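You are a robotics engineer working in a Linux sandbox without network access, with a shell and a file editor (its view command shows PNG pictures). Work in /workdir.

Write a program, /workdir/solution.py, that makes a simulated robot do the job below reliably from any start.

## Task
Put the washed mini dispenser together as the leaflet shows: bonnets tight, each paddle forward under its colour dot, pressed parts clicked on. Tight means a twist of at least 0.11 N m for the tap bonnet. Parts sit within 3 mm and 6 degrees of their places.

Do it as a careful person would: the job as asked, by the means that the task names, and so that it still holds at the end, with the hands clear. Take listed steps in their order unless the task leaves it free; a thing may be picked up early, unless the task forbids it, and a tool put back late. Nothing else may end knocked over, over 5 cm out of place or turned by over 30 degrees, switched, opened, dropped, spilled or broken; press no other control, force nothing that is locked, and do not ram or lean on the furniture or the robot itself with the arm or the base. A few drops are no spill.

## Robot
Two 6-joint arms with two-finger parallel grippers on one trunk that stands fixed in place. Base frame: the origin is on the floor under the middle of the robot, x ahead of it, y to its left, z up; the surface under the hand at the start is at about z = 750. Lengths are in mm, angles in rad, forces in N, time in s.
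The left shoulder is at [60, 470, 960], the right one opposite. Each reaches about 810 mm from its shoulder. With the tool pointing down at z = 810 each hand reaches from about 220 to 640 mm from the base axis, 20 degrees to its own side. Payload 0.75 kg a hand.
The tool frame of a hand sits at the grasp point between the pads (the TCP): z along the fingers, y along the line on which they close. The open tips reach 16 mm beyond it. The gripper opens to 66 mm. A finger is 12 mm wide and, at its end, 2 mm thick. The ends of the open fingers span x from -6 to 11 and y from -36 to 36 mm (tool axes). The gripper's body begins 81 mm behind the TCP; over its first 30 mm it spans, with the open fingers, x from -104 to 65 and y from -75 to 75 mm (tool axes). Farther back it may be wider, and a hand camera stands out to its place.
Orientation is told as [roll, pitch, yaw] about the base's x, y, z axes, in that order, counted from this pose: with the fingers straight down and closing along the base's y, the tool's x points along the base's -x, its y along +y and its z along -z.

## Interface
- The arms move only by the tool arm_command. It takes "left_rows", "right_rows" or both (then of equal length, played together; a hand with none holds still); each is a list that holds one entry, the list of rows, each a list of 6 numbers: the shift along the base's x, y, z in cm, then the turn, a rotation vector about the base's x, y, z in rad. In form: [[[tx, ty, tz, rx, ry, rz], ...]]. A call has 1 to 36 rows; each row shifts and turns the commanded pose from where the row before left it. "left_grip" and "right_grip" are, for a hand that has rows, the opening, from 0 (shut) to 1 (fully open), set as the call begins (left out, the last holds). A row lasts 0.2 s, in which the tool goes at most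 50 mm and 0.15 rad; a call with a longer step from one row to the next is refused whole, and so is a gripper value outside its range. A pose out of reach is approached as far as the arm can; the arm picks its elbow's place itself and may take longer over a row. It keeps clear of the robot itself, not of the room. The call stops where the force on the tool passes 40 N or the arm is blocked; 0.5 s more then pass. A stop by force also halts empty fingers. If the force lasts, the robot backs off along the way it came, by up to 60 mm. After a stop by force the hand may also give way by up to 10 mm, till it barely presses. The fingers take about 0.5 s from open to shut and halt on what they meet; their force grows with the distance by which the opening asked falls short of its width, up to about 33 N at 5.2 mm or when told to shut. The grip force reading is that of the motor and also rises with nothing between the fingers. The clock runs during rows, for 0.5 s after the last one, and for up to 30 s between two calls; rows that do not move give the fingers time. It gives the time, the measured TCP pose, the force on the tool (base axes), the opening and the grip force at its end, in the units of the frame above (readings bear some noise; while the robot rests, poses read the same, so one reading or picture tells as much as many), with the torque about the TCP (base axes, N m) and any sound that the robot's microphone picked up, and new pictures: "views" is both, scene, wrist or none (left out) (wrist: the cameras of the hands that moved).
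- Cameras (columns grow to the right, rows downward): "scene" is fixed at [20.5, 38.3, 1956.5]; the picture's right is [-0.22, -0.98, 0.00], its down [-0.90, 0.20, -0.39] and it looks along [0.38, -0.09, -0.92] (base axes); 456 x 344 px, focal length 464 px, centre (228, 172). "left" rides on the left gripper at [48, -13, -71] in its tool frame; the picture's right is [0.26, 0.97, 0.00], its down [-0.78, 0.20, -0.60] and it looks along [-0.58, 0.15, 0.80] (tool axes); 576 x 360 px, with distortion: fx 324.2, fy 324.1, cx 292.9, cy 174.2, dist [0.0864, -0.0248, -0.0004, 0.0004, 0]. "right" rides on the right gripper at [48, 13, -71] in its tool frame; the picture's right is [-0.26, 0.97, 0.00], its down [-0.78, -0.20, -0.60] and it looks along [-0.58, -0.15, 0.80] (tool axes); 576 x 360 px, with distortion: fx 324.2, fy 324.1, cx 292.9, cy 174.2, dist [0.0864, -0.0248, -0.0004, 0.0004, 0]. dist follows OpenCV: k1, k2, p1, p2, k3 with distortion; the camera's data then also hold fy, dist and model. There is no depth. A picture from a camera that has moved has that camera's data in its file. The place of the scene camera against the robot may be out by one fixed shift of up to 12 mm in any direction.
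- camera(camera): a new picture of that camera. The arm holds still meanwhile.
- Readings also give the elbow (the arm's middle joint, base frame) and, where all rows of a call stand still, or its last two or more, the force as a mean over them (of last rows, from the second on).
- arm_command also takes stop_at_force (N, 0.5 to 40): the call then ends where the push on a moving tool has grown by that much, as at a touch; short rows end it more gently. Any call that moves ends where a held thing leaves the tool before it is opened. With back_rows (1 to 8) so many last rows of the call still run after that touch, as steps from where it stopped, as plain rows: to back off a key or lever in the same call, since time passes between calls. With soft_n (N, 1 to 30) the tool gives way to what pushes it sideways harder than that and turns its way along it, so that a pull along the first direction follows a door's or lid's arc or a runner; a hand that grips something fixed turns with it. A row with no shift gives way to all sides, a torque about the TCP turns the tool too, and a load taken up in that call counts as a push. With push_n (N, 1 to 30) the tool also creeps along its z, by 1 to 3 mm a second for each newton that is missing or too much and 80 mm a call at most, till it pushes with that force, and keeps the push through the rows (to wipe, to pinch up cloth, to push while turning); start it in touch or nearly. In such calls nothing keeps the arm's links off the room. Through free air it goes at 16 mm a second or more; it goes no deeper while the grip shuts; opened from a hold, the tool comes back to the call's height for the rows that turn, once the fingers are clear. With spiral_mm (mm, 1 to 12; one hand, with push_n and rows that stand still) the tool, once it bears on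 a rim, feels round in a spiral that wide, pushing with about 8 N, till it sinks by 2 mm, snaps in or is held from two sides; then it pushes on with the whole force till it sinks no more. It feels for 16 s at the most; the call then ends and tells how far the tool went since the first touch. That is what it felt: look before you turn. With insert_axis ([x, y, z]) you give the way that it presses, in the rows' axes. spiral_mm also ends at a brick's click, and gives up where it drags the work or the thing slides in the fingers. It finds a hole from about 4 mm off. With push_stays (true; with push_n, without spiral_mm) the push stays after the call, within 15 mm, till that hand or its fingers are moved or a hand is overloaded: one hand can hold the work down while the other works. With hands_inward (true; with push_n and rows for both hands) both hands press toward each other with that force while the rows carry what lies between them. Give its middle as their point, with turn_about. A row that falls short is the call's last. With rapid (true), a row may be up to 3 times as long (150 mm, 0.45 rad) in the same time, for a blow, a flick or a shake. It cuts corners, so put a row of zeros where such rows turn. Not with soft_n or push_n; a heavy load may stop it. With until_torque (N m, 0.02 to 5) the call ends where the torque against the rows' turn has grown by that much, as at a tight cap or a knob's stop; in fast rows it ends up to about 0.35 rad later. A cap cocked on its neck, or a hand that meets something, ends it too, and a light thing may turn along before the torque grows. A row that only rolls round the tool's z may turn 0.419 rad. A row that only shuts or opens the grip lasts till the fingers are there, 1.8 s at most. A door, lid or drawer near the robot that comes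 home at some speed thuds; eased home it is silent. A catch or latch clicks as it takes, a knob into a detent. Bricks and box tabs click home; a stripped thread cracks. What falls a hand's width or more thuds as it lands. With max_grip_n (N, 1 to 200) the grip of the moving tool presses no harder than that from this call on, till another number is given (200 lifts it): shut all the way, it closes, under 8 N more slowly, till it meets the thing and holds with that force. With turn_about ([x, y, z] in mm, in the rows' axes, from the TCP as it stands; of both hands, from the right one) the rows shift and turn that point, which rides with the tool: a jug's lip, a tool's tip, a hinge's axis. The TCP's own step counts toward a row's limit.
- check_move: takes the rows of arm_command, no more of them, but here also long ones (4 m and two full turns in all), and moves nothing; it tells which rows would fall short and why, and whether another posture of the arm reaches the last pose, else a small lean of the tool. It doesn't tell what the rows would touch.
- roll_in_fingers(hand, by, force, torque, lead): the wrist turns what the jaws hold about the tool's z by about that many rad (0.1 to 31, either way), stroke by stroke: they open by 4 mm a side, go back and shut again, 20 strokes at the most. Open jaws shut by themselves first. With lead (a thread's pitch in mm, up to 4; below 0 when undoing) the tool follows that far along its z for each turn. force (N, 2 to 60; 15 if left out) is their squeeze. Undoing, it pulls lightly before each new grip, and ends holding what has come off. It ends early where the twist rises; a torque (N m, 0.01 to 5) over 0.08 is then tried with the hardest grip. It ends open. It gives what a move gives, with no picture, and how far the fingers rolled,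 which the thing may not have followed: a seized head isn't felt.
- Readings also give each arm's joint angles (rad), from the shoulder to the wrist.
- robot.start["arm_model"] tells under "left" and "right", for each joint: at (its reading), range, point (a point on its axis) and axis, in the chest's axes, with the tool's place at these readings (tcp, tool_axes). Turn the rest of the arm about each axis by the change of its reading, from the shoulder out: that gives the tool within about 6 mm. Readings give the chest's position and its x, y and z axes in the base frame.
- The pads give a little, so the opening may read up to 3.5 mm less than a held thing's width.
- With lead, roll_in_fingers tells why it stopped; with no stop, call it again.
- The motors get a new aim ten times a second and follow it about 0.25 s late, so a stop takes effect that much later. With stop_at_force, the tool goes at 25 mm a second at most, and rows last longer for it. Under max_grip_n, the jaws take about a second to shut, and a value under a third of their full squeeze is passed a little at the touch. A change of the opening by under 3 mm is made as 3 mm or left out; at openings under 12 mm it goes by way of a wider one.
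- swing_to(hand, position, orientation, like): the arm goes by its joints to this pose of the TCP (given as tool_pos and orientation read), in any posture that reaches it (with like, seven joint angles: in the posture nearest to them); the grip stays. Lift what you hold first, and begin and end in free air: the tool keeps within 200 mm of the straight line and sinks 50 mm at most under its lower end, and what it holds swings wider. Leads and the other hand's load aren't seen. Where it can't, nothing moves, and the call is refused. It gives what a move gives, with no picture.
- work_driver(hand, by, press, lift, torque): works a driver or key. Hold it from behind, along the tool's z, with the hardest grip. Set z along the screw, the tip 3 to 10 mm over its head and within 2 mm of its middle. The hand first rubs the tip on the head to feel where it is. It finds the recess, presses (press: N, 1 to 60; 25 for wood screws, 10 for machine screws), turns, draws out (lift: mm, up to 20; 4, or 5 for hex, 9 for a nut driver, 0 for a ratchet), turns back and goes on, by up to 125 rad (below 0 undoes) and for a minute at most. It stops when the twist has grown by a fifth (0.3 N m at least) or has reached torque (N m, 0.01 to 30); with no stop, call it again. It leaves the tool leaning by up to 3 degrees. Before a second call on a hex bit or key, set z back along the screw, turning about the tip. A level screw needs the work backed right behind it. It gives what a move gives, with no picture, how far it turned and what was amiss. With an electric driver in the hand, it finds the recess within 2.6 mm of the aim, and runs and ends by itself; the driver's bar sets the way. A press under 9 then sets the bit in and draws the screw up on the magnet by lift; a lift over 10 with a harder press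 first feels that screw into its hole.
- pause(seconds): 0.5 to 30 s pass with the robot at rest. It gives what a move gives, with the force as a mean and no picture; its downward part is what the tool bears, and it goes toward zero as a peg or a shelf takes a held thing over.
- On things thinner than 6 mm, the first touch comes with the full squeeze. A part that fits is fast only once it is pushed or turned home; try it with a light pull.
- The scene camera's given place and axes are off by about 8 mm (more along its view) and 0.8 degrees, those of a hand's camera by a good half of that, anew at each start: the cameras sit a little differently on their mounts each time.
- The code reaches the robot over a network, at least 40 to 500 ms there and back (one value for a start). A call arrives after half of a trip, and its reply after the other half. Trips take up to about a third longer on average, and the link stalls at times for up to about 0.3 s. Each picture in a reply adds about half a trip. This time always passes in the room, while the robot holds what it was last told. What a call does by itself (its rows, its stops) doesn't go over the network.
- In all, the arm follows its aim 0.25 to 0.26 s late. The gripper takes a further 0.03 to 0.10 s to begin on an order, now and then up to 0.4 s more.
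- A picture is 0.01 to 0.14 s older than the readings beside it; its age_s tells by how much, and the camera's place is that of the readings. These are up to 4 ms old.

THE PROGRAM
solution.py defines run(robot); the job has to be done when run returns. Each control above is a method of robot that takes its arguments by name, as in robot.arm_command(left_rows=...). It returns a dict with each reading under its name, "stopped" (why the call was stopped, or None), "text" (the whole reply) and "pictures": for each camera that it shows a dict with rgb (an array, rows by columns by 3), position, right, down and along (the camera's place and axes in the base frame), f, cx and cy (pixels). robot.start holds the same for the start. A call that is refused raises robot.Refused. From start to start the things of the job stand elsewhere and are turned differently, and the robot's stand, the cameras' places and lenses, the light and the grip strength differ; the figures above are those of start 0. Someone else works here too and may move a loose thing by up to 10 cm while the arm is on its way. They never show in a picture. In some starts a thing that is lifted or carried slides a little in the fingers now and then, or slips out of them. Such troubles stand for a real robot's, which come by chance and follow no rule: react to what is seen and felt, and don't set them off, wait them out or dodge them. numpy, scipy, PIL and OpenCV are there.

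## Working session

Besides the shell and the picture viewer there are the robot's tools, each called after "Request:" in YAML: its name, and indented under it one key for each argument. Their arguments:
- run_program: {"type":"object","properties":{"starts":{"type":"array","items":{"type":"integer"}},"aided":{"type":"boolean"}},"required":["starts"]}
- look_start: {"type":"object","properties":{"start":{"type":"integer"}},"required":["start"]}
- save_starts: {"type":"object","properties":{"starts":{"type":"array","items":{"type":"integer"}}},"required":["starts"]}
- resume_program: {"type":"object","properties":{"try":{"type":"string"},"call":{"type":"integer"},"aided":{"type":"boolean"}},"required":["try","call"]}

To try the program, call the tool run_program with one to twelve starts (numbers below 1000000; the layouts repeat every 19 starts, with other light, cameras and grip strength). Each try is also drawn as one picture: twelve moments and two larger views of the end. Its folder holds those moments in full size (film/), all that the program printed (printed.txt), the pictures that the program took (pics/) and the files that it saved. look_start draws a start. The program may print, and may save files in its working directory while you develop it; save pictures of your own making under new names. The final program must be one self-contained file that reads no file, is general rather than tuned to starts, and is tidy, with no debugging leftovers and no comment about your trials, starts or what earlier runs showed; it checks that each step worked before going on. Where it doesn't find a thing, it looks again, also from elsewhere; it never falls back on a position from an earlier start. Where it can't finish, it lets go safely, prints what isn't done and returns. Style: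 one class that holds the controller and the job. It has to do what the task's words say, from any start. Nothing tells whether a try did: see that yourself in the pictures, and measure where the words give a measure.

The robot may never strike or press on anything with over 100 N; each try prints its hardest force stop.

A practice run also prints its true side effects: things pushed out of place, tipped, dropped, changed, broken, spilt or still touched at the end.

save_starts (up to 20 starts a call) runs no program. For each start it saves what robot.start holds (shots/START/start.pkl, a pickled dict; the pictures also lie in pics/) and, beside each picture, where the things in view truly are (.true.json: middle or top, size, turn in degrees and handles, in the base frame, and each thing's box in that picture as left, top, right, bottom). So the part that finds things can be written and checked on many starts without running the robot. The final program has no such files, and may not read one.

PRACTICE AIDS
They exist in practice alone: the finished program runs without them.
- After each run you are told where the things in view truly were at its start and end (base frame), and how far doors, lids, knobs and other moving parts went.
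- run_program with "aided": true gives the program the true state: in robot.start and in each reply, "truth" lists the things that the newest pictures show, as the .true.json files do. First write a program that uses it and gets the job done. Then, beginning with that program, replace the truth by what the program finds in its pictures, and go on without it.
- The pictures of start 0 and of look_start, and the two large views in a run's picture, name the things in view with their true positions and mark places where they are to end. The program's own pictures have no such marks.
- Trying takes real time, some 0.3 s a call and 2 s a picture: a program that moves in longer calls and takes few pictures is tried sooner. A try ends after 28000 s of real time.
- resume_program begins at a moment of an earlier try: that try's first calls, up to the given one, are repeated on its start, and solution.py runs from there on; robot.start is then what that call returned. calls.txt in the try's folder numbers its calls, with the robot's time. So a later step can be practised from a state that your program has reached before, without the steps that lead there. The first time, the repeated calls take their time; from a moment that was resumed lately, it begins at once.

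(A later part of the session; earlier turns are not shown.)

```bash
cd /workdir; cat src/e_mov.py
```

```text
    # ------------------------------------------------------------ moving

    def joints_for(self, arm, poses):
        """The joint readings at which the tool truly has this pose, or these."""
        own = self.state[arm.index]
        return inverse(frame(-SHOULDER[arm.name] - own[6:9] - own[9:12]) @ poses) - own[:6]

    def send(self, arm, steps, grip=None, **options):
        """One call of the arm, with its readings taken in."""
        options[arm.name + "_rows"] = [(np.array(steps) * [0.1, 0.1, 0.1, 1, 1, 1]).tolist()]
        if grip is not None:
            options[arm.name + "_grip"] = grip / 66
        self.reply = self.robot.arm_command(**options)
        self.note_joints(arm, self.read_joints(arm.name))
        arm.width = self.reply[arm.name + "_gripper_width"]
        self.fast = self.fast or any(sound in self.reply.get("heard", "") for sound in ("snap", "click"))
        if self.reply["stopped"]:
            self.restart(arm, 2.5)
        return not self.reply["stopped"]

    @staticmethod
    def restart(arm, doubt):
        """The command is now about where the arm is."""
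        arm.aim, arm.trend, arm.aim_cover = command(arm.joints), np.zeros(6), np.diag((doubt * AIM_DOUBT) ** 2)

    @staticmethod
    def adapt(arm, trend):
        """Joints that have just slid freely, each its way, tell where the commanded pose truly is."""
        def aim(change):
            return inverse(frame(change[:3]) @ forward(arm.aim)[0] @ frame(turn=change[3:]))

        rows, slid = slopes(aim, np.zeros(6)), trend != 0
        cover = arm.aim_cover + np.diag((0.06 * AIM_DOUBT) ** 2)
        gain = cover @ rows[slid].T @ inv(rows[slid] @ cover @ rows[slid].T + np.diag(SLIP[slid] ** 2))
        arm.aim = aim(gain @ np.clip(command(arm.joints, trend) - arm.aim, -0.06, 0.06)[slid])
        arm.aim_cover = cover - gain @ rows[slid] @ cover

    def drive(self, arm, aims, pace=32.0, rest=2, wait=0, **options):
        """Commands the joints through these rows of angles, easing into the last. False if it was stopped."""
        steps = [np.zeros(6)] * wait
        for first, last in zip([arm.aim, *aims], aims):
            poses = forward(np.linspace(first, last, 9))[0]
            shift, turn = 8 * np.max([norm(step_to(a, b).reshape(2, 3), axis=1) for a, b in zip(poses, poses[1:])], axis=0)
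            span = shift + 60 * turn
            count = int(max(span / pace, max(turn, norm(last - first)) / 0.135)) + 1
            shares = np.linspace(0, 1, count + 1)
            if last is aims[-1] and span > 6:
                shares = np.r_[shares[:-1], 1 - np.array([0.4, 0.12, 0]) / count]
            poses = forward(first + shares[:, None] * (last - first))[0]
            steps += [step_to(a, b) for a, b in zip(poses, poses[1:])]
        steps, arm.aim = steps + [np.zeros(6)] * rest, aims[-1]
        return all(self.send(arm, steps[at:at + 36], **options) for at in range(0, len(steps), 36))

    def follow(self, arm, path, force=None, **options):
        """Goes through rows of joint angles, each joint commanded ahead by its friction. False if it was stopped.

        A force tells that the fingertips are in touch, and how they are to push on the way.
        """
        aims, before, went = [], arm.joints, np.zeros(6)
        for joints in path:
            trend = np.where(np.abs(joints - before) > 0.4 * SLIP, np.sign(joints - before), 0)
            push = 0 if force is None else self.leverage(arm, joints, PINCH).T @ force / STIFFNESS
            if (trend != arm.trend)[1:3].any():
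                aims.append(command(before, 0.7 * trend) + push)
            aims.append(command(joints, trend) + push)
            went = np.where(trend == arm.trend, went, 0) + np.abs(joints - before)
            before, arm.trend = joints, trend
        arrived = self.drive(arm, aims, **options)
        if arrived and force is None:
            self.adapt(arm, arm.trend * (went > 3 * SLIP))
        return arrived

    def relax(self, arm):
        """Takes the push off the tool, and leaves it where it is."""
        arm.trend = np.zeros(6)
        return self.drive(arm, [command(arm.joints)], pace=8.0, rest=1)

    def leverage(self, arm, joints, point):
        """How a point of the tool shifts with each joint."""
        return slopes(lambda q: carried(forward(q)[0], point), joints + self.state[arm.index[:6]])

    def above(self, arm, tool, point, height):
        """The joint angles from which steering a point of the tool down that far gives this pose."""
        return self.lifted(arm, self.joints_for(arm, tool), point, height)

    def lifted(self, arm, joints, point, height):
        """These joint angles, with a point of the tool taken straight up by the shoulder and the wrist."""
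        joints, count = joints.copy(), int(height / 12) + 1
        for _ in range(count):
            joints[FINE] += np.linalg.solve(self.leverage(arm, joints, point)[:, FINE], height / count * UP)
        return joints

    def steer(self, arm, point, place, force=None, **options):
        """Aims a point of the tool at a place near by and no higher; in touch, to push with that force there.

        It turns few joints, as each of them sticks and slips by about a millimetre.
        """
        lever, error = self.leverage(arm, arm.joints, point), place - carried(self.where(arm), point)
        for used in ([1, 3, 4], FINE):
            change = np.zeros(6)
            change[used] = np.linalg.solve(lever[:, used], error)
            if change[1] < 1e-3:
                change[1], change[used[1:]] = 0, np.linalg.solve(lever[:2, used[1:]], error[:2])
            if abs(change[3]) < 0.009:
                break
        change = np.clip(change, -0.12, 0.12) * (np.abs(change) > [1e-3, 0, 0, 2.6e-3, 2.6e-3, 0])
        before, trend = arm.joints, np.sign(change)
        trend[1] = 1 if change[1] or force is not None else 0.4
        change[3:5] = trend[3:5] * np.maximum(np.abs(change[3:5]) - 1.7e-3, 2.6e-3)
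        aim = command(before + change, trend) + (0 if force is None else lever.T @ force / STIFFNESS)
        ready = arm.aim.copy()
        ready[1] = min(aim[1], command(before, 0.6)[1])
        aims, arm.trend = [ready, aim] if ready[1] > arm.aim[1] + 0.004 else [aim], trend
        arrived = self.drive(arm, aims, **{"pace": 3.0, **options})
        if arrived and force is None:
            self.adapt(arm, np.sign(arm.joints - before) * (np.abs(arm.joints - before) > 2.5e-3))
        return arrived

    def settle(self, arm, point, place, within=0.65, tries=5):
        """Steers through free air till the point is over the place; gives how far to the side it still is."""
        for attempt in range(tries + 1):
            error = place - carried(self.where(arm), point)
            if (norm(error[:2]) < within and error[2] > -1.5) or attempt == tries or norm(error) > 50:
                return norm(error[:2])
            self.steer(arm, point, place)

    def grip(self, arm, width, **options):
        return self.send(arm, np.zeros((1, 6)), grip=width, **options)

    # ------------------------------------------------------------ planning

    def obstacles(self, arm, but=()):
        """All that the arm has to keep off, as a tree of points."""
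        points = [carried(self.where(thing), thing.shape.points) for thing in self.things
                  if thing.anchor is not None and thing.parent is not arm and thing not in but]
        if self.other(arm) not in but:
            points.append(carried(self.where(self.other(arm)), PALM_POINTS))
        return cKDTree(np.vstack(points), balanced_tree=False)

    def clearances(self, arm, joints, tree, width, load=None):
        """For each row of joint angles, the room to spare round the arm and its load; negative where out of reach."""
        own = self.state[arm.index]
        base = SHOULDER[arm.name] + own[6:9]
        tools, elbows = forward(joints + own[:6])
        body = hand_points(width)
        points = np.vstack([body, carried(arm.camera.anchor, CAMERA_POINTS)])
        gaps = np.interp(points[:, 2], [-80, -10], [4.0, 1.5])
        if load is not None:
            points, gaps = np.vstack([points, load]), np.r_[gaps, np.zeros(len(load))]
        points = carried(tools, points) + base
        wrists = tools[:, :3, 3] - HAND * tools[:, :3, 2]
        forearms = np.linspace(elbows, wrists, 8).swapaxes(0, 1) + base
        trunk = points[..., 0] + np.maximum(points[..., 2] - 800, 0) - np.where(np.arange(len(gaps)) < len(body), 218, 170)
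        room = np.min([tree.query(points, distance_upper_bound=25)[0], points[..., 2] - TABLE, trunk], axis=0) - gaps
        room = np.minimum(room.min(1), tree.query(forearms, distance_upper_bound=70)[0].min(1) - 50)
        return np.where(((joints > JOINT_LOW) & (joints < JOINT_HIGH)).all(1), np.minimum(room, 20), -99)

    def load_of(self, arm):
        held = [thing for thing in self.things if thing.parent is arm]
        if held:
            points = held[0].shape.points
            return carried(inv(self.where(arm)) @ self.where(held[0]), points[::len(points) // 500 + 1])

    def route(self, arm, goal):
        """A short and clear way by the joints to these joint angles, and the least room at its corners; or None."""
        tree, load, ends = self.obstacles(arm), self.load_of(arm), np.array([arm.joints, goal])

        def lengths(a, b):
            return norm((a[:, None] - b) * [550, 550, 350, 120, 200, 60], axis=2)

        def room(joints):
            return self.clearances(arm, np.clip(joints, JOINT_LOW + 1e-3, JOINT_HIGH - 1e-3), tree, arm.width, load)

        def lack(joints):
            """By how much the room falls short of a margin, which is less near the ends; infinite where it won't do."""
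            there, need = room(joints), np.minimum((spare - 1 + 0.1 * lengths(joints, ends)).min(1), 15)
            return np.where(there >= np.minimum(need - 3, 0.3 * need), np.maximum(need - there, 0), np.inf)

        spare, corners = room(ends), []
        for joints in ends:
            tool = forward(joints)[0]
            radial = spun(heading(tool[:3, 3]))[:3, :3]
            corners += [inverse(frame(radial @ shift) @ tool) for shift in product((30, -15, -55, -130), (0, 90, -90), (15, 50, 115, 210, 320))]
            corners += [self.lifted(arm, joints, PINCH, height) for height in (20, 45, 90, 140)]
        corners = np.clip(corners, JOINT_LOW + 0.03, JOINT_HIGH - 0.03)
        nodes = np.vstack([ends, corners[(lack(corners) < 7) & (np.abs(corners[:, 3]) < 1.3)]])
        length = lengths(nodes, nodes)
        cost, tested = 1.15 * length + 60, np.zeros(length.shape, bool)
        for _ in range(500):
            way, toward = [0], dijkstra(cost, indices=1, return_predecessors=True)[1]
            if toward[0] < 0:
                break
            while way[-1] != 1:
                way.append(toward[way[-1]])
            legs = [leg for leg in zip(way, way[1:]) if not tested[leg]]
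            if not legs:
                self.log('route', _, len(way), round(sum(cost[leg] - length[leg] for leg in zip(way, way[1:]))), spare)
                return list(nodes[way[1:]]), min([20, *room(nodes[way])[1:-1]])
            a, b = min(legs, key=lambda leg: length[leg])
            steps = np.linspace(nodes[a], nodes[b], int(length[a, b] / 18) + 3)
            short = lack(steps)
            cost[a, b] = cost[b, a] = length[a, b] + 30 + 25 * short.max()
            tested[a, b] = tested[b, a] = True
            if short.max() > 5:  # other legs that pass near the same place are likely no better
                apart = lengths(nodes, steps[short == short.max()])
                detour = (apart[:, None] + apart).min(2) - length
                cost += ~tested * (detour * (detour + 2 * length) < 70 ** 2) * 60
        self.log('route NONE', _, spare)
        return None

    def travel(self, arm, goal, **options):
        way = self.route(arm, goal)
        return way is not None and self.follow(arm, way[0], pace=np.clip(2.2 * way[1], 12, 32), **options)

    def glide(self, arm, goal, **options):
        """Takes the tool to a pose along a straight line."""
        here = self.where(arm)
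        step = step_to(here, goal)
        shares = np.linspace(0, 1, int(max(norm(step[:3]) / 20, norm(step[3:]) / 0.1)) + 2)
        path = self.joints_for(arm, np.array([nudged(here, share * step) for share in shares]))
        return self.follow(arm, np.clip(path[1:] - path[0] + arm.joints, JOINT_LOW - 0.1, JOINT_HIGH + 0.03), **options)

    def viewpoint(self, arm, target, distance, slope, azimuth, low=0.15):
        """The tool pose from which the camera sees the target between the open fingers, low by that share."""
        mount = inv(self.where(arm)) @ self.where(arm.camera)
        ray = mount[:3, :3] @ unit(np.array([0.05 if arm is self.left else -0.05, -low, 1.0]))
        tool = tool_axes(azimuth, 0) @ spun(np.arctan2(ray[1], -ray[0]))
        tool = frame(turn=np.cross(UP, spun(azimuth)[:3, 0]) * (slope - np.arcsin(ray[2]))) @ tool
        tool[:3, 3] = target - tool[:3, :3] @ (mount[:3, 3] + distance * ray)
        return tool

    def look(self, arm, target, distance, slope, swing=0.0, low=0.15):
        """A picture of a place from about that far, that steep, and swung that far from the shoulder's side; or None."""
        azimuth, tree = heading(target - SHOULDER[arm.name]) + swing, self.obstacles(arm)
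        changes = sorted(product((0, 25, 50, 90, 140), (0, -8, 8, -16, -26), (0, 15, -15, 35, -35)),
                         key=lambda c: c[0] / 3 + abs(c[1]) + abs(c[2]) / 2)
        poses = [self.viewpoint(arm, target, distance + more, slope + steeper * DEG, azimuth + aside * DEG, low)
                 for more, steeper, aside in changes]
        for joints in self.joints_for(arm, np.array(poses)):
            if self.clearances(arm, joints[None], tree, arm.width, self.load_of(arm))[0] > 12 and self.travel(arm, joints):
                return self.snap(arm)
        return None

    def park(self, arm):
        joints = self.joints_for(arm, frame((300, 450 * np.sign(SHOULDER[arm.name][1]), 1080)) @ tool_axes(0, 0.2))
        return norm(joints - arm.joints) < 0.2 or self.travel(arm, joints)
```

```bash
cd /workdir; cat src/f_fnd.py
```

```text
    # ------------------------------------------------------------ finding things

    def on_level(self, view, pixel, height):
        """Where a pixel's line of sight meets a level."""
        camera = self.where(view.arm.camera)
        ray = camera[:3, :3] @ sight(view, pixel)
        return camera[:3, 3] + ray * (height - camera[2, 3]) / min(ray[2], -0.02)

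    def spot_dispenser(self, view):
        """Looks for the red dot with the blue dot beside it, and for the rest of the dispenser round them."""
        dots, blobs = np.array(list(DOTS.values())), []
        for strength in (view.tint[..., 0], view.tint[..., 1] - view.tint[..., 0]):
            _, _, stats, centres = cv2.connectedComponentsWithStats(np.uint8(strength > 0.4) & view.free)
            blobs.append(centres[(stats[:, 4] > 25) & (stats[:, 4] < 1200)])
        for pixels in product(*blobs):
            red, blue = (self.on_level(view, pixel, TABLE + dots[0, 2]) for pixel in pixels)
            yaw = heading(red - blue) - np.pi / 2
            if abs(norm(red - blue) / norm(dots[0] - dots[1]) - 1) > 0.3 or abs(yaw) > 0.8:
                continue

            def through_dots(guess, doubt):
                points = carried(guess, dots)
                rows = pixel_slopes(view, points, guess).reshape(4, 6)
                cover = inv(inv(doubt) + rows.T @ rows)
                return Record(step=cover @ rows.T @ (pixels - project(view, points)).ravel(), cover=cover)

            before = self.state.copy(), self.cover.copy()
            self.put(self.dispenser, frame((red + blue) / 2, yaw * UP) @ frame(-dots.mean(0)), doubts(60, 0.01, 0.01, 15))
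            self.learn(view, self.dispenser, through_dots)
            if self.observe(view, self.dispenser, least=0.75):
                return True
            (self.state, self.cover), self.dispenser.anchor = before, None
        return False

    def find_dispenser(self, arm):
        for y, azimuth in ((-75, 0), (-75, -0.3), (-75, 0.3), (-220, 0), (40, 0)):
            pose = self.viewpoint(arm, np.array([200, y, 1150]), 0, 35 * DEG, azimuth, low=0.3)
            if self.travel(arm, self.joints_for(arm, pose)) and self.spot_dispenser(self.snap(arm)):
                return True
        return False

    def calibrate(self, arm, swings):
        """Pictures of the dispenser from several postures tell the arm's errors."""
        seen = 0
        for spot, distance, slope, swing in swings:
            view = self.look(arm, carried(self.where(self.dispenser), spot), distance, slope * DEG, swing * DEG)
            if view is not None and self.observe(view, self.dispenser):
                bright = view.tint[view.smooth[..., 1] > np.median(view.smooth[..., 1])]
                seen += 1
                arm.white += (np.median(bright, axis=0) - arm.white) / seen
        return seen

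    def likeness(self, view, part, pixels):
        """From 0 to 1, how well the picture has the part's colour at those pixels."""
        off = norm(lookup(view.tint, pixels) - view.arm.white - part.kind.tint, axis=-1)
        grainy = np.minimum(lookup(view.grain, pixels) / part.kind.grain, 1) * lookup(view.free, pixels)
        return grainy * np.exp(-0.5 * (off / (0.09 + 0.25 * norm(part.kind.tint))) ** 2)

    def sightings(self, view, part):
        """Free places on the table where the picture has the part's colour and outline, the likeliest first."""
        shape, camera, floor = part.shape, self.where(view.arm.camera), TRAY_FLOOR + part.kind.floor
        into, size = inv(camera), (shape.high - shape.low)[:2].min()
        spacing = np.clip(size / 9, 2.0, 5.0)
        places = np.mgrid[-400:400:spacing, -400:400:spacing, 0:1].reshape(3, -1).T + [*camera[:2, 3], floor]
        seen = carried(into, places)
        places = places[(seen[:, 2] > 40) & (norm(seen, axis=1) < 270 + 4 * size)
                        & (lookup(view.free, project(view, seen)) > 0)]
        taken = np.vstack([carried(self.where(thing), thing.shape.points) for thing in self.things
                           if thing is not part and thing.anchor is not None and thing.parent is None])
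        places = places[np.isinf(cKDTree(taken).query(places + 8 * UP, distance_upper_bound=9)[0])]
        found = []
        for yaw in np.arange(0, 360 / part.kind.turns, 9) if part.kind.turns else [0]:
            rest = spun(yaw * DEG)
            probes = carried(into, places[:, None] + carried(rest, part.kind.probes))
            colour = self.likeness(view, part, project(view, probes)).mean(1)
            spots, colour = places[colour > 0.4], colour[colour > 0.4]
            cells = np.unique(np.round(spots / 90), axis=0, return_inverse=True)[1].ravel()
            for group, fitting in ((spots[cells == cell], colour[cells == cell]) for cell in set(cells)):
                middle = group.mean(0)
                points, directions = outline(view, shape, into @ frame(middle) @ rest, count=25, masked=False)
                pixels = project(view, points + ((group - middle) @ into[:3, :3].T)[:, None])
                merit = edginess(view, pixels, across(view, points, directions)[1], 2.5 if size > 22 else 1.2).mean(1)
                merit *= np.sqrt(fitting)
                found += [(merit[best], frame(group[best]) @ rest) for best in np.argsort(-merit)[:40]]
        chosen = []
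        for merit, pose in sorted(found, key=lambda item: -item[0]):
            if merit > 0.15 and all(norm(pose[:3, 3] - other[:3, 3]) > 10 for other in chosen) and len(chosen) < 4:
                chosen.append(pose)
        return chosen

    def search(self, view, part):
        """Whether the part is anywhere in the picture; if so, its estimate starts anew there."""
        doubt = doubts(4, 1.5, 2, 7 if part.kind.turns else 0.1)
        best, into = (0.7 if part.name == "spring" else 0.8, None), inv(self.where(view.arm.camera))
        for pose in self.sightings(view, part):
            axes = np.kron(np.eye(2), into[:3, :3])
            fit = match(view, part.shape, into @ pose, axes @ np.diag(doubt ** 2) @ axes.T, self.blockers(view, part))
            whole = len(outline(view, part.shape, into @ pose, masked=False)[0])
            self.last_fit = fit
            if fit and fit.count > 0.7 * whole:
                seen = nudged(into @ pose, fit.step)
                colour = self.likeness(view, part, project(view, carried(seen, part.kind.probes))).mean()
                best = max(best, (fit.share - max(0.65 - colour, 0), inv(into) @ seen), key=lambda found: found[0])
        if best[1] is None:
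            return False
        self.put(part, frame((*best[1][:2, 3], TRAY_FLOOR + part.kind.floor)) @ spun(heading(best[1][:2, 0])), doubt)
        if not self.observe(view, part):
            self.forget(part)
        return part.anchor is not None

    def survey(self, arm, spots, parts):
        """Looks at one spot after another till all these parts are found."""
        for spot in spots:
            if all(part.anchor is not None for part in parts):
                break
            view = self.look(arm, spot, 250, 62 * DEG)
            if view is not None:
                for part in self.review(view, self.loose()):
                    self.forget(part)
                for part in parts:
                    if part.anchor is None:
                        self.search(view, part)
        return all(part.anchor is not None for part in parts)

    def shown(self, view, thing):
        """The share of a thing's outline that should show in a picture."""
        pose = inv(self.where(view.arm.camera)) @ self.where(thing)
        whole = outline(view, thing.shape, pose, masked=False)[0]
        return len(outline(view, thing.shape, pose, self.blockers(view, thing))[0]) / max(len(whole), 25)

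    def review(self, view, things):
        """Corrects the estimates of those things that show well; gives the ones that aren't where they were."""
        return [thing for thing in things
                if thing.anchor is not None and self.shown(view, thing) > 0.6 and not self.observe(view, thing)]

    def loose(self):
        return [part for part in self.parts if part.parent is None]

    def forget(self, part):
        """The part isn't where it was thought to be; that place is the first to look at."""
        part.hint = np.r_[self.where(part)[:2, 3], TRAY_FLOOR]
        part.anchor, part.parent, part.shape = None, None, part.kind.shape

    def locate(self, part):
        """Looks for a part where it last was, then all over the trays and the table before the dispenser."""
        first = self.left if part in self.parts[:4] else self.right
        spots = [(arm, carried(self.where(self.surroundings), spot)) for arm in (first, self.other(first)) for spot in SPOTS[arm.name]]
        if part.hint is not None:
            near = self.left if part.hint[1] > 130 else self.right
            spots = [(near, part.hint + [x, y, 0]) for x, y in ((0, 0), (-50, -60), (-50, 60), (60, 0))] + spots
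        for arm, spot in spots:
            if part.anchor is None and self.park(self.other(arm)):
                self.survey(arm, [spot], [part])
        return self.park(self.left) and part.anchor is not None

    def check_dispenser(self, view, base=None, but=None):
        """Corrects the estimates of the dispenser, which may have been nudged, and of the parts on it.

        A base is a part that counts even where little of it shows.
        """
        self.track(view, self.dispenser, doubts(5, 0, 0, 1.5), least=0.7)
        for part in self.parts:
            if part is not but and part.parent not in (None, self.left, self.right) and (part is base or self.shown(view, part) > 0.6):
                self.observe(view, part)
```

```bash
cd /workdir; cat src/g_hnd.py
```

```text
    # ------------------------------------------------------------ handling parts

    def merits(self, arm, tools, width, tree):
        """How well the arm can take each of these tool poses; minus infinity where it can't."""
        joints = self.joints_for(arm, tools)
        merit = np.full(len(tools), -np.inf)
        able = ((joints > WORK_LOW) & (joints < WORK_HIGH)).all(1)
        if able.any():
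            q, room = joints[able], self.clearances(arm, joints[able], tree, width)
            merit[able] = np.where(room > -1, np.minimum(room, 4) - np.maximum([1.1, 0.75] - q[:, [2, 4]], 0) @ [8, 12]
                                   - 1.0 * np.abs(q[:, 3]) - 0.7 * np.abs(q[:, 5]), -np.inf)
        return merit

    def resting(self, part):
        """A loose part's pose, set level."""
        pose = self.where(part)
        return frame(carried(pose, part.kind.hold)) @ spun(heading(pose[:2, 0])) @ frame(-part.kind.hold)

    def plan(self, arm, part, start, goal):
        """The best way to take a part from one pose to another: the tool's pose at the start, and its merit."""
        kind, tree = part.kind, self.obstacles(arm, but=[part])
        azimuths = [-90 * DEG, 90 * DEG] if part.name == "pan" else np.arange(-60, 61, 20) * DEG if kind.turns == 1 else [0]
        spins = np.array([spun(angle) for angle in np.linspace(0, 2 * np.pi, kind.turns or 24, endpoint=False)])
        starts, ends = start @ spins, goal @ spins
        own = part.shape.points[(norm(part.shape.points - kind.hold, axis=1) > 17) & (part.shape.points[:, 2] > kind.hold[2] - 3)]
        around = cKDTree(np.vstack([tree.data, carried(start, own)]), balanced_tree=False)
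        best = Record(merit=-np.inf, log=None)
        for azimuth, lean in product(azimuths, LEANS):
            grasp = frame(kind.hold) @ tool_axes(azimuth, lean) @ frame(-PINCH)
            there = self.merits(arm, ends @ grasp, kind.width + 7, tree)
            if there.max() > -np.inf:
                here = self.merits(arm, starts @ grasp, opening(part), around)
                merit = here.max() + there.max() - 3 * lean
                if merit > best.merit:
                    best = Record(merit=merit, arm=arm, tool=starts[here.argmax()] @ grasp, spin=spins[here.argmax()])
                    best.log = f'lean {lean / DEG:.0f} here {here.max():.1f} there {there.max():.1f} q {self.joints_for(arm, ends[there.argmax()] @ grasp)}'
        self.log('plan', arm.name, part.name, best.log)
        return best

    def holds(self, arm, part):
        return -4.5 < arm.width - part.kind.width < 2.5

    def inspect(self, view, part):
        """Whether the held part shows in the fingers, where it may have slid down or swung about the pads."""
        lever = self.foot(view.arm, part) - PINCH
        slides = np.c_[np.vstack([5 * self.where(view.arm)[2, :3], np.diag([1.5, 0.3, 1.5])]), np.zeros((4, 3))]
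        swings = [np.r_[np.cross(axis, lever), axis] for axis in np.diag([3, 10, 3]) * DEG]
        return self.holds(view.arm, part) and self.track(view, part, np.vstack([slides, swings]))

    def take(self, part, plan):
        """Picks a part up. False, with the hand empty and clear, if the part wasn't there or didn't stay."""
        arm, offset = plan.arm, inv(self.resting(part)) @ plan.tool
        near = self.joints_for(arm, np.array([raised(plan.tool @ frame(-back * UP), up) for back, up in ((32, 14), (10, 30), (0, 22))]))
        if not self.travel(arm, near[np.minimum(self.clearances(arm, near, self.obstacles(arm), 66), 3).argmax()], grip=66):
            return False
        view = self.snap(arm)
        if not self.observe(view, part):
            self.forget(part)
            return False
        self.review(view, [other for other in self.loose() if other is not part])
        tool = self.resting(part) @ offset
        self.follow(arm, [self.above(arm, tool, PINCH, 16)], grip=opening(part), pace=12.0)
        self.steer(arm, PINCH, carried(tool, PINCH) + 2 * UP)
        self.settle(arm, PINCH, carried(tool, PINCH), within=1.0, tries=2)
        self.log('at grasp', step_to(self.where(arm), tool) * DG)
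        self.grip(arm, 0, max_grip_n=SQUEEZE.get(part.name, 200))
        self.log('width', arm.width, self.reply[arm.name + '_grip_force'])
        if not self.holds(arm, part):
            self.withdraw(arm, opening(part))
            self.forget(part)
            return False
        held = inv(self.where(arm)) @ self.where(part) @ plan.spin
        if not part.kind.turns:
            held = held @ spun(heading(held[1, :2]) - np.pi / 2)
        part.shape = part.kind.pinched
        held[1, 3] -= carried(held, part.kind.hold)[1]
        self.put(part, held, np.r_[1.0, 0.5, 0.7, np.array([1.5, 1, 1.5]) * DEG], arm)
        self.follow(arm, [self.lifted(arm, arm.joints, PINCH, 35)], pace=10.0)
        return self.inspect(self.snap(arm), part)

    def withdraw(self, arm, width):
        """Opens the fingers that far, and draws them up and back."""
        self.grip(arm, width)
        self.glide(arm, raised(self.where(arm) @ frame((0, 0, -15)), 22), pace=10.0)

    def release(self, arm, part, base=None):
        """Lets go of a part where it stands, on the table or on that thing, and has a look at it."""
        self.relax(arm)
        pose = self.resting(part) if base is None else inv(self.where(base)) @ self.resting(part)
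        part.shape = part.kind.shape
        self.put(part, pose, doubts(1.5, 3, 2, 2 if part.kind.turns else 0.1), base)
        self.withdraw(arm, part.kind.width + 14)
        return self.confirm(arm, part)

    def confirm(self, arm, part):
        """Whether a part is about where it was left; a second look is taken from farther off."""
        view = self.snap(arm, grip=66)
        for attempt in range(2):
            if attempt:
                view = self.look(arm, carried(self.where(part), part.kind.hold), 200, 55 * DEG)
            if view is not None:
                if part.parent is not None:
                    self.check_dispenser(view, but=part)
                if self.track(view, part, attempt * doubts(5, 5, 4, 4)) if attempt else self.observe(view, part):
                    return True
        self.forget(part)
        return False

    def foot(self, arm, part):
        """The held part's origin, in the tool's frame."""
        return (inv(self.where(arm)) @ self.where(part))[:3, 3]

    def tool_for(self, arm, part, pose):
        """The tool's pose that gives the held part this pose."""
        return pose @ inv(self.where(part)) @ self.where(arm)

    def best_spin(self, arm, part, pose):
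        """Of the turns in which the held part looks the same, the one in which the arm can best set it there; or None."""
        spins = np.array([spun(angle) for angle in np.linspace(0, 2 * np.pi, part.kind.turns or 36, endpoint=False)])
        merit = self.merits(arm, self.tool_for(arm, part, pose @ spins), part.kind.width + 4, self.obstacles(arm))
        self.log('spin merit', merit.max())
        return spins[merit.argmax()] if merit.max() > -np.inf else None

    def set_down(self, arm, part, pose):
        """Sets the held part on the table."""
        spin = self.best_spin(arm, part, pose)
        if spin is None or not self.travel(arm, self.above(arm, self.tool_for(arm, part, pose @ spin), self.foot(arm, part), 20)):
            return False
        for height, force in ((4, 0), (-3, 2)):
            self.steer(arm, self.foot(arm, part), pose[:3, 3] + height * UP, -force * UP)
            self.state_of('set', arm, part, pose @ spin)
        return self.release(arm, part)

    def best_tool(self, arm, spot, point, width, but=(), before=(0, 0, 0)):
        """The best tool pose that has this point of the tool at a spot, and just before that far from it; or None."""
        toward = heading(spot - SHOULDER[arm.name])
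        tools = np.array([frame(spot) @ tool_axes(toward + swing, lean) @ frame(-point)
                          for lean, swing in product(LEANS, np.arange(-60, 61, 15) * DEG)])
        tree = self.obstacles(arm, but)
        merit = np.minimum(*(self.merits(arm, poses, width, tree) for poses in (tools, frame(before) @ tools))) + 2 * np.abs(tools[:, 2, 2])
        self.log('tool merit', merit.max(), self.joints_for(arm, tools[merit.argmax()]), np.arccos(-tools[merit.argmax()][2, 2]) / DEG)
        return tools[merit.argmax()] if merit.max() > -np.inf else None

    def spare_spot(self, part, yaw=0.0):
        """A free place on the table before the dispenser and between the trays, where both arms reach."""
        table, points = self.where(self.surroundings), carried(spun(yaw), part.shape.points[::5])
        taken = [carried(self.where(thing), thing.shape.points) for thing in self.things
                 if thing is not part and thing.anchor is not None]
        tree = cKDTree(np.vstack([*taken, carried(table, TRAYS)]), balanced_tree=False)

        def drawback(spot):
            place, room = carried(table, spot), tree.query(carried(table, points + spot), distance_upper_bound=40)[0].min()
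            left, right = (norm((place - shoulder)[:2]) for shoulder in SHOULDER.values())
            cramped = 3 * max(-195 - spot[0], 0) + 3 * max(300 - place[0], 0)
            return max(left - 30, right) + cramped - 2 * min(room, 30) - 100 * min(room, 7)

        spot = min(product(range(-220, -149, 5), range(-60, 111, 10), [0]), key=drawback)
        self.log('spot', part.name, spot, round(tree.query(carried(table, points + spot))[0].min()))
        return table @ frame(spot, yaw * UP)

    def free_hand(self, arm, spot=None):
        """Sets down what the hand still holds, or notes that it is gone."""
        for part in (part for part in self.parts if part.parent is arm):
            if self.holds(arm, part):
                self.set_down(arm, part, self.spare_spot(part) if spot is None else spot)
            else:
                self.forget(part)

    def relay(self, part, goal, direct):
        """Sets a part down where the right hand can take it to its goal with more than that merit. False if it can't."""
        spots = [self.spare_spot(part, yaw * DEG) for yaw in ((-10, 0, 15, 30) if part.kind.turns else [0])]
        merit, spot = max(((self.plan(self.right, part, spot, goal).merit, spot) for spot in spots), key=lambda pair: pair[0])
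        plan = max((self.plan(arm, part, self.resting(part), spot) for arm in (self.left, self.right)), key=lambda plan: plan.merit)
        if merit <= direct + 3 or plan.merit == -np.inf or not self.park(self.other(plan.arm)):
            return False
        self.take(part, plan)
        self.free_hand(plan.arm, spot)
        self.park(self.left)
        return True

    def shift(self, arm, way):
        """Slides the dispenser that far over the table, by its blue tap."""
        def spot():
            return carried(self.where(self.dispenser), TAPS["blue"] - 11 * UP)

        tool = self.best_tool(arm, spot(), PINCH, 42)
        if tool is None or not self.travel(arm, self.above(arm, tool, PINCH, 30), grip=42):
            return
        self.check_dispenser(self.snap(arm))
        self.settle(arm, PINCH, spot(), within=1.5, tries=3)
        self.grip(arm, 0, max_grip_n=200)
        start = self.where(arm)
        for _ in range(3):
            left = (start[:3, 3] + way - self.where(arm)[:3, 3]) @ unit(way)
            if left > 3:
                self.glide(arm, frame(way) @ start, force=10 * unit(way), pace=4.0)
                self.state_of(f'shift {step_to(start, self.where(arm)) * DG} {self.true("mini disp")}', arm)
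        self.relax(arm)
        went = step_to(start, self.where(arm))[:3] * [1, 1, 0]
        self.put(self.dispenser, frame(went) @ self.where(self.dispenser), doubts(5, 0.01, 0.01, 3))
        self.withdraw(arm, 46)
        self.calibrate(arm, VIEWS["right"][:3])
```

```bash
cd /workdir; cat src/h_job.py; cat dev/mk.sh dev/devkit.py dev/xc.py dev/x10.py dev/xr.sh
```

```text
    # ------------------------------------------------------------ fitting parts

    def place(self, seat, offset=(0, 0, 0)):
        """The pose of a part in its seat, or that far off it."""
        return self.where(seat.base) @ seat.pose @ frame(offset)

    def misfit(self, part, seat):
        """The step from a seat to the part, in the seat's frame; turns in which the part looks the same don't count."""
        pose = inv(self.place(seat)) @ self.where(part)
        period = 2 * np.pi / (part.kind.turns or 1000)
        return np.r_[pose[:3, 3], pose[:2, 2], (heading(pose[:2, 0]) + period / 2) % period - period / 2]

    def bring(self, arm, part, seat):
        """Holds the part just over where it enters its seat."""
        spin = self.best_spin(arm, part, self.place(seat, seat.stop))
        if spin is None:
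            return False

        def joints(height):
            tool = self.tool_for(arm, part, self.place(seat, seat.entry - 3 * UP) @ spin)
            return self.above(arm, tool, self.foot(arm, part), height)

        def check():
            view = self.snap(arm)
            self.check_dispenser(view, seat.base)
            return self.inspect(view, part)

        for _ in range(3):
            if not (self.travel(arm, joints(28)) and check()):
                return False
            self.state_of('seen', arm, part, seat)
            self.follow(arm, [joints(14)], pace=5.0)
            self.steer(arm, self.foot(arm, part), self.place(seat, seat.entry + 5 * UP)[:3, 3])
            if not check():
                return False
            self.state_of('seen', arm, part, seat)
            if norm(self.misfit(part, seat)[3:5]) < 3.5 * DEG:
                break
        twist = self.misfit(part, seat)[5] / self.where(arm)[2, 2]
        if abs(twist) > 0.5 * DEG:
            self.follow(arm, [arm.joints - twist * np.eye(6)[5]], pace=3.0)
        off = self.settle(arm, self.foot(arm, part), self.place(seat, seat.entry + 3 * UP)[:3, 3])
        self.state_of('settled', arm, part, seat)
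        return off < 2

    def lower(self, arm, part, seat, drop, force, aside=0):
        """Takes the held part that much farther down, pushing with that force if it meets something. Gives its height."""
        offset = np.r_[seat.stop[:2], max(self.misfit(part, seat)[2] - drop, seat.stop[2])]
        self.steer(arm, self.foot(arm, part), self.place(seat, offset + aside)[:3, 3], -force * UP)
        self.state_of(f'lower {drop} {force} {aside}', arm, part, seat)
        return self.misfit(part, seat)[2] - seat.stop[2]

    def insert(self, arm, part, seat):
        """Takes the held part from its seat's entry to where the hand lets go. On the rim it feels round for the way in."""
        rim = 2.2 if seat.way == "screw" else max(3.5, 0.5 * (seat.entry - seat.stop)[2])
        force, height, asides = 0, self.misfit(part, seat)[2] - seat.stop[2], list(ring(3, 0, sides=6))
        while height > 2 and force < 8 and self.holds(arm, part):
            before, height = height, self.lower(arm, part, seat, 8, force)
            while force and asides and height > max(before - 1, rim):
                height = self.lower(arm, part, seat, 8, 2, asides.pop())
            force += 2.5 * (before - height < 2)
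        return height < rim and self.holds(arm, part)

    def press(self, part, seat):
        """Presses a part down with the shut fingertips till it clicks."""
        arm = self.right
        top, height = carried(self.place(seat), part.shape.high * UP), max(self.misfit(part, seat)[2], 0)
        tool = self.best_tool(arm, top, HEEL, 0, [part])
        if tool is None or not self.travel(arm, self.above(arm, tool, HEEL, height + 14), grip=0):
            return
        self.settle(arm, HEEL, top + (height + 4) * UP, within=1.5, tries=2)
        for force in PUSHES:
            if not self.fast:
                self.steer(arm, HEEL, top, -force * UP)
                self.state_of(f'press {force} {carried(self.where(arm), HEEL) - top}', arm)
        self.relax(arm)
        self.loosen(part, doubts(0.5, 5, 1, 0))
        self.follow(arm, [self.lifted(arm, arm.joints, HEEL, 30)], pace=10.0)

    def push_in(self, part, seat):
        """Pushes the pan home with the shut fingertips."""
        arm, ahead, way = self.right, self.place(seat)[:3, 0], -self.misfit(part, seat)[0]
        tool = self.best_tool(arm, self.place(seat, (part.shape.low[0], 0, 13))[:3, 3], TOE, 0, [part], -(way + 12) * ahead)
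        if tool is None or not self.travel(arm, self.joints_for(arm, frame(-(way + 12) * ahead) @ tool), grip=0):
            return
        for force in (2, 6):
            self.glide(arm, tool, force=force * ahead, pace=4.0)
            self.state_of(f'push in {force} {step_to(tool, self.where(arm)) * DG} {self.true("pan")} {self.true("mini disp")}', arm)
        short = min(step_to(tool, self.where(arm))[:3] @ ahead + 1, 0)
        self.put(part, seat.pose @ frame((short, 0, 0)), doubts(1.5, 0.5, 0.5, 1), seat.base)
        self.glide(arm, frame(-25 * ahead + 20 * UP) @ self.where(arm), pace=10.0)

    def best_stroke(self, part, seat):
        """The arm, and the tool's poses in a bonnet's frame, for a long stroke with little lean and a well bent elbow."""
        choices, angles = [], np.arange(8, -9, -1) * STROKE_STEP
        for arm in (self.right, self.left):
            tree = self.obstacles(arm, but=[part, self.other(arm)])
            for lean in LEANS:
                tools = np.array([frame(part.kind.hold) @ tool_axes(angle, lean) @ frame(-HUB) for angle in angles])
                able = self.merits(arm, self.place(seat) @ tools, part.kind.width + 10, tree) > -np.inf
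                able &= self.joints_for(arm, self.place(seat, seat.stop) @ tools)[:, 2] > 0.58 + 0.5 * lean
                runs = np.cumsum(~able)
                stroke = tools[able & (runs == np.bincount(runs, able).argmax())]
                choices.append((min(len(stroke), 10) + len(stroke) / 10 - 7 * lean - (arm is self.left), arm, stroke))
        self.log('strokes', [(c[1].name[0], len(c[2]), round(float(c[0]), 1)) for c in choices])
        return max(choices, key=lambda choice: choice[0])[1:]

    def screw(self, part, seat):
        """Turns a bonnet down stroke by stroke, till it has gone its whole thread and twice resists the twist.

        The first stroke is made with open fingers, and tells the wrist's own friction.
        """
        arm, stroke = self.best_stroke(part, seat)
        width, height, resisted, twists = part.kind.width + 10, min(self.misfit(part, seat)[2], THREAD), 0, []

        def tools():
            return self.place(seat, max(height, 0) * UP) @ stroke

        if not ((arm is self.right or self.park(self.right)) and self.travel(arm, self.above(arm, tools()[0], HUB, 25), grip=width)):
            return
        for count in range(int(40 / (len(stroke) * STROKE_STEP))):
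            if resisted or count % 4 == 0:
                view = self.snap(arm)
                self.check_dispenser(view, but=part)
                if not self.track(view, part, doubts(1, 4, 1, 0)):
                    break
                self.log('bonnet', self.misfit(part, seat) * DG)
                self.fast = resisted > 1 and height < 1
                if self.fast:
                    break
            if not count:
                self.settle(arm, HUB, carried(tools()[0], HUB), within=1.0, tries=3)
            path = self.joints_for(arm, tools()[:4 if resisted or not count else None])
            turned = self.follow(arm, path, force=-3 * UP, grip=0 if count else width, wait=4, rest=3, max_grip_n=SQUEEZE["bonnet"])
            twists.append(-self.where(arm)[:3, 2] @ self.reply[arm.name + "_torque"])
            self.state_of(f'stroke {count} {height:.1f} twist {twists[-1]:.2f} off {carried(inv(self.place(seat)) @ self.where(arm), HUB)} {self.true("bonnet", self.place(seat)[:3, 3])} {self.true("mini disp")}', arm)
            if count and not (turned and self.holds(arm, part)):
                break
            resists = twists[-1] > min(twists) + TIGHT
            cocked, resisted = resists and height > THREAD / 2, (resisted + 1) * resists
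            height -= (count and not cocked) * PITCH * (len(path) - 1) * STROKE_STEP / (2 * np.pi)
            self.loosen(self.dispenser, doubts(0.5, 0, 0, 0.2))
            self.put(part, seat.pose @ frame(max(height, 0) * UP), doubts(0.2, 1, 0.5, 0.1), seat.base)
            self.follow(arm, path[-2::-1], grip=0 if cocked else width, wait=2, rest=1)
        self.withdraw(arm, width)
        self.park(self.left)

    def secure(self, arm, part, seat):
        """Lets go of an inserted part, and makes it fast in its own way. False if that didn't work."""
        self.fast = False
        for force in PUSHES if seat.way == "press" and not seat.stop[2] else ():
            if not self.fast:
                self.lower(arm, part, seat, 3, force)
        if not self.release(arm, part, seat.base):
            return False
        self.log('let go', self.misfit(part, seat) * DG, self.true(part.name, self.where(part)[:3, 3]))
        for _ in range(2):
            astray = (np.abs(self.misfit(part, seat)) > [40 if seat.way == "slide" else 5, 5, 12, 0.15, 0.15, 0.07]).any()
            if seat.way == "lay" or astray or self.seated(part, seat):
                break
            {"press": self.press, "slide": self.push_in, "screw": self.screw}[seat.way](part, seat)
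            if not self.confirm(arm, part):
                return False
        return self.seated(part, seat)

    def seated(self, part, seat):
        """Whether a part shows in its seat. A click or a rising twist is needed where due, and vouches for the last millimetres."""
        misfit, due = self.misfit(part, seat), seat.way in ("press", "screw")
        self.log('misfit', part.name, misfit * DG, self.true(part.name, self.where(part)[:3, 3]), self.true('mini disp'))
        slack = 2 if seat.way == "press" or part.name == "spring" else 1
        return ((self.fast or not due) and norm(misfit[:3]) < 2.8 * slack
                and norm(misfit[3:5]) < 5 * slack * DEG and abs(misfit[5]) < 4.5 * DEG)

    def fit(self, seat, spares):
        """Fits one of these parts in its seat, trying anew after what goes wrong; gives that part, or None."""
        arm = self.right
        for attempt in range(7):
            part = min(spares, key=lambda part: (part.anchor is None, part.parent is None))
            if part.anchor is None and not self.locate(part):
                return None
            if part.parent is not arm:
                plan = self.plan(arm, part, self.resting(part), self.place(seat, seat.stop))
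                if part.parent is None and plan.merit < -5 and self.relay(part, self.place(seat, seat.stop), plan.merit):
                    continue
                if plan.merit == -np.inf or not self.take(part, plan):
                    self.free_hand(arm)
                    continue
            brought = self.bring(arm, part, seat)
            if brought and self.insert(arm, part, seat):
                if self.secure(arm, part, seat):
                    return part
            else:
                self.relax(arm)
                if attempt % 3 == 2 or not (brought and self.holds(arm, part)):
                    self.free_hand(arm)
        return None

    # ------------------------------------------------------------ the job

    def seats(self):
        """The leaflet's steps. entry is where a part first meets its seat, and stop where the hand lets go of it."""
        def seat(name, place, way, entry, stop=(0, 0, 0), base=self.dispenser):
            return Record(name=name, base=base, pose=frame(place), way=way, entry=np.array(entry), stop=np.array(stop))

        def at_taps(name, height, way, entry, stop=0):
            return [seat(name.format(colour), (*tap[:2], height), way, entry * UP, stop * UP) for colour, tap in TAPS.items()]

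        collar, pan = self.parts[1], self.parts[4]
        return [seat("baffle", PEG - 14.5 * UP, "press", 15 * UP, 8 * UP), seat("collar", TANK - 39 * UP, "lay", 14 * UP),
                seat("spike", 8 * UP, "press", 14 * UP, base=collar), seat("filter", BOSS - 8.8 * UP, "press", 10 * UP),
                seat("pan", (-89.2, 0, 8), "slide", (-26, 0, 10), (-26, 0, 0)), seat("grille", 18 * UP, "lay", 6 * UP, base=pan),
                *at_taps("plunger", 150, "lay", 17), *at_taps("spring", 164.3, "lay", 38, 8),
                *at_taps("bonnet", 158.8, "screw", 21, THREAD), *at_taps("{} paddle", 186.2, "press", 16)]

    def get_bearings(self):
        """Finds the dispenser and its parts, and learns the errors of arms and cameras on the way."""
        for arm in (self.right, self.left):
            self.calibrate_camera(self.take_view(arm))
        if not (self.park(self.left) and self.find_dispenser(self.right)):
            return False
        for arm, parts in ((self.right, self.parts[4:]), (self.left, self.parts[:4])):
            self.calibrate(arm, VIEWS[arm.name])
            if arm is self.right:
                self.put(self.surroundings, self.where(self.dispenser), doubts(0.1, 0.1, 0.01, 0.01))
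            self.survey(arm, carried(self.where(self.surroundings), SPOTS[arm.name][:6]), parts)
            self.park(arm)
        return True

    def draw_near(self):
        """Slides the dispenser toward the right arm where its tank is too far off."""
        pose = self.where(self.dispenser)
        beyond = norm((carried(pose, TANK) - SHOULDER["right"] - self.state[self.right.index[6:9]])[:2]) - TANK_REACH
        self.log('beyond', beyond)
        if beyond > 15:
            self.shift(self.right, pose[:3, :3] @ [-0.96, -0.4, 0] * beyond)

    def slide_back(self):
        """Slides the dispenser back to near where it stood."""
        for _ in range(2):
            way = step_to(self.where(self.dispenser), self.where(self.surroundings))[:3] * [1, 1, 0]
            self.log('displaced', way)
            if norm(way) > 38:
                self.shift(self.right, way - 25 * unit(way))

    def work(self):
        """Does the job; gives the steps that are left."""
        steps, spares = self.seats(), list(self.parts)
        if self.get_bearings():
            self.checkpoint('surveyed')
            self.draw_near()
            while steps:
                if steps[0].way == "slide":
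                    self.slide_back()
                self.tag = steps[0].name
                part = self.fit(steps[0], [part for part in spares if part.name == steps[0].name])
                if part is None:
                    break
                spares.remove(part)
                steps.pop(0)
        return steps
#!/bin/bash
cd /workdir; cat src/[a-y]_*.py dev/devkit.py dev/xc.py dev/$1.py > solution.py; python3 -c "import solution"


import pickle, time, traceback, os
np.set_printoptions(linewidth=200, suppress=True, precision=2)
DG = np.array([1, 1, 1, 57.3, 57.3, 57.3])


class Loader(pickle.Unpickler):
    def persistent_load(s, i): return Record


class Counted:
    def __init__(s, robot):
        s.robot, s.start, s.Refused, s.n, s.calls, s.truth, s.owner = robot, robot.start, robot.Refused, 0, [], {}, None
        s.note(robot.start)

    def note(s, r):
        for t in r.get('truth') or []:
            L = s.truth.setdefault(t['name'], [])
            L[:] = [u for u in L if np.linalg.norm(np.subtract(u['centre'], t['centre'])) > 12 and t['name'] in ('tap spring', 'tap plunger', 'tap bonnet', 'parts tray')][-3:] + [t]

    def __getattr__(s, name):
        f = getattr(s.robot, name)
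        def g(**kw):
            t = time.time(); r = f(**kw); s.n += 1; s.note(r)
            s.calls.append(dict(n=s.n, name=name, kw=kw, real=time.time() - t, reply={k: v for k, v in r.items() if k != 'pictures'}))
            for l in r['text'].split('\n'):
                if s.owner and not l.startswith(('t:', 'left_', 'right_', 'chest', 'right joints', 'left joints', 'taken', 'stops so far')): s.owner.log('   >>', l[:300])
            return r
        return g


class Dev(Assembler):
    def __init__(s, robot):
        s.pics = []; s.tag = ''; s.t0 = time.time(); s.lines = open('dev.txt', 'w')
        super().__init__(Counted(robot))

    def log(s, *a):
        print(f"[{s.robot.n} {time.time()-s.t0:.0f}s]", *a, file=s.lines, flush=True)

    def take_view(s, arm):
        v = super().take_view(arm); picture = s.reply['pictures'][arm.name]; v.no = len(s.pics)
        s.pics.append(dict(tag=s.tag, h=arm.name, pic=picture, n=s.robot.n, width=arm.width, joints=arm.joints, cam=s.where(arm.camera), tool=s.where(arm), fits=[],
                           things={i: s.where(t) for i, t in enumerate(s.things) if t.anchor is not None}, truth=s.robot.calls[-1]['reply'].get('truth') if s.robot.calls else None))
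        return v

    def observe(s, view, thing, *a, **k):
        ok = super().observe(view, thing, *a, **k); f = s.last_fit; name = getattr(thing, 'name', 'fingers')
        s.log('pic', view.no, view.arm.name, name, 'OK' if ok else 'NO', f and f"share {f.share:.2f} n {f.count} surprise {f.surprise:.1f} step {f.step*DG}")
        s.pics[view.no]['fits'].append((name, bool(ok), inv(s.where(view.arm.camera)) @ s.where(thing)))
        s.pics[view.no]['cam'] = s.where(view.arm.camera); s.pics[view.no]['tool'] = s.where(view.arm)
        return ok

    def state_of(s, tag, arm, part=None, goal=None):
        r = s.reply
        s.log(tag, 'F', np.array(r[arm.name + '_contact_force']), 'w', arm.width, 'q3 %.2f' % arm.joints[2], 'lag', ((arm.aim - command(arm.joints)) * 1e3).round(),
              *(['part', (s.misfit(part, goal) if isinstance(goal, Record) else step_to(goal, s.where(part))) * DG] if part else []), 'Tz', r[arm.name + '_torque'][2], s.true(part.name, s.where(part)[:3, 3]) if part else '', '')

    def true(s, name, near=None):
        L = [t for t in s.reply.get('truth') or [] if name in t['name']]
        if near is not None: L = sorted(L, key=lambda t: norm(t['centre'] - near))[:1]
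        return ' '.join(f"<{t['centre']} yaw {t.get('yaw')} tilt {t.get('tilt')} z {t.get('foot_top_z')}>" for t in L)

    def checkpoint(s, name):
        d = {k: v for k, v in vars(s).items() if k not in ('robot', 'pics', 'lines', 't0', 'last_fit')}
        pickle.dump(d, open(f'cp_{s.robot.n}.pkl', 'wb')); s.log('CHECKPOINT', name, s.robot.n)

    def dump(s):
        pickle.dump(dict(pics=s.pics, calls=s.robot.calls, start=s.robot.start), open('log.pkl', 'wb'))


def run(robot):
    if globals().get('RESUME'):
        j = Dev.__new__(Dev); j.pics = []; j.fast = False; j.t0 = time.time(); j.lines = open('dev.txt', 'w'); j.robot = Counted(robot)
        vars(j).update(Loader(open('/workdir/runs/' + RESUME + '.pkl', 'rb')).load()); j.robot.n = int(RESUME.split('_')[-1])
        for p in j.parts: p.kind = KINDS[p.name]; p.shape = p.kind.pinched if p.parent in (j.left, j.right) else p.kind.shape
        j.dispenser.shape = dispenser_model()
    else:
        j = Dev(robot)
    j.robot.owner = j
    try:
        experiment(j)
    except Exception:
        traceback.print_exc(); j.log(traceback.format_exc())
    j.dump(); print('calls', j.robot.n, 'pics', len(j.pics), 'real', round(time.time() - j.t0))
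def steps_from(j, first, last=14, skip=()):
    steps = j.seats()
    if not hasattr(j, 'done'): j.done = {}
    for k in range(first, last):
        if k in skip: continue
        j.tag = steps[k].name; j.log('STEP', k, j.tag)
        if k == 4: j.slide_back()
        part = j.fit(steps[k], [p for p in j.parts if p.name == steps[k].name and p.number not in j.done.values()])
        if part is None: j.log('FAILED', k); print('FAILED', k, j.tag); return
        j.done[k] = part.number; j.checkpoint(f'done {k} {j.tag}')
    j.park(j.right); j.snap(j.right); j.log('FINISHED')

def experiment(j):
    j.log('bearings', j.get_bearings()); j.checkpoint('surveyed')
    j.draw_near(); j.checkpoint('near')
    steps_from(j, 0)
#!/bin/bash
# xr.sh RUN/cp_N firststep [last] : build a resume experiment
cd /workdir; cat > dev/x11.py <<F

RESUME = '$1'
def experiment(j):
    steps_from(j, $2, ${3:-14})
F
dev/mk.sh x11
```

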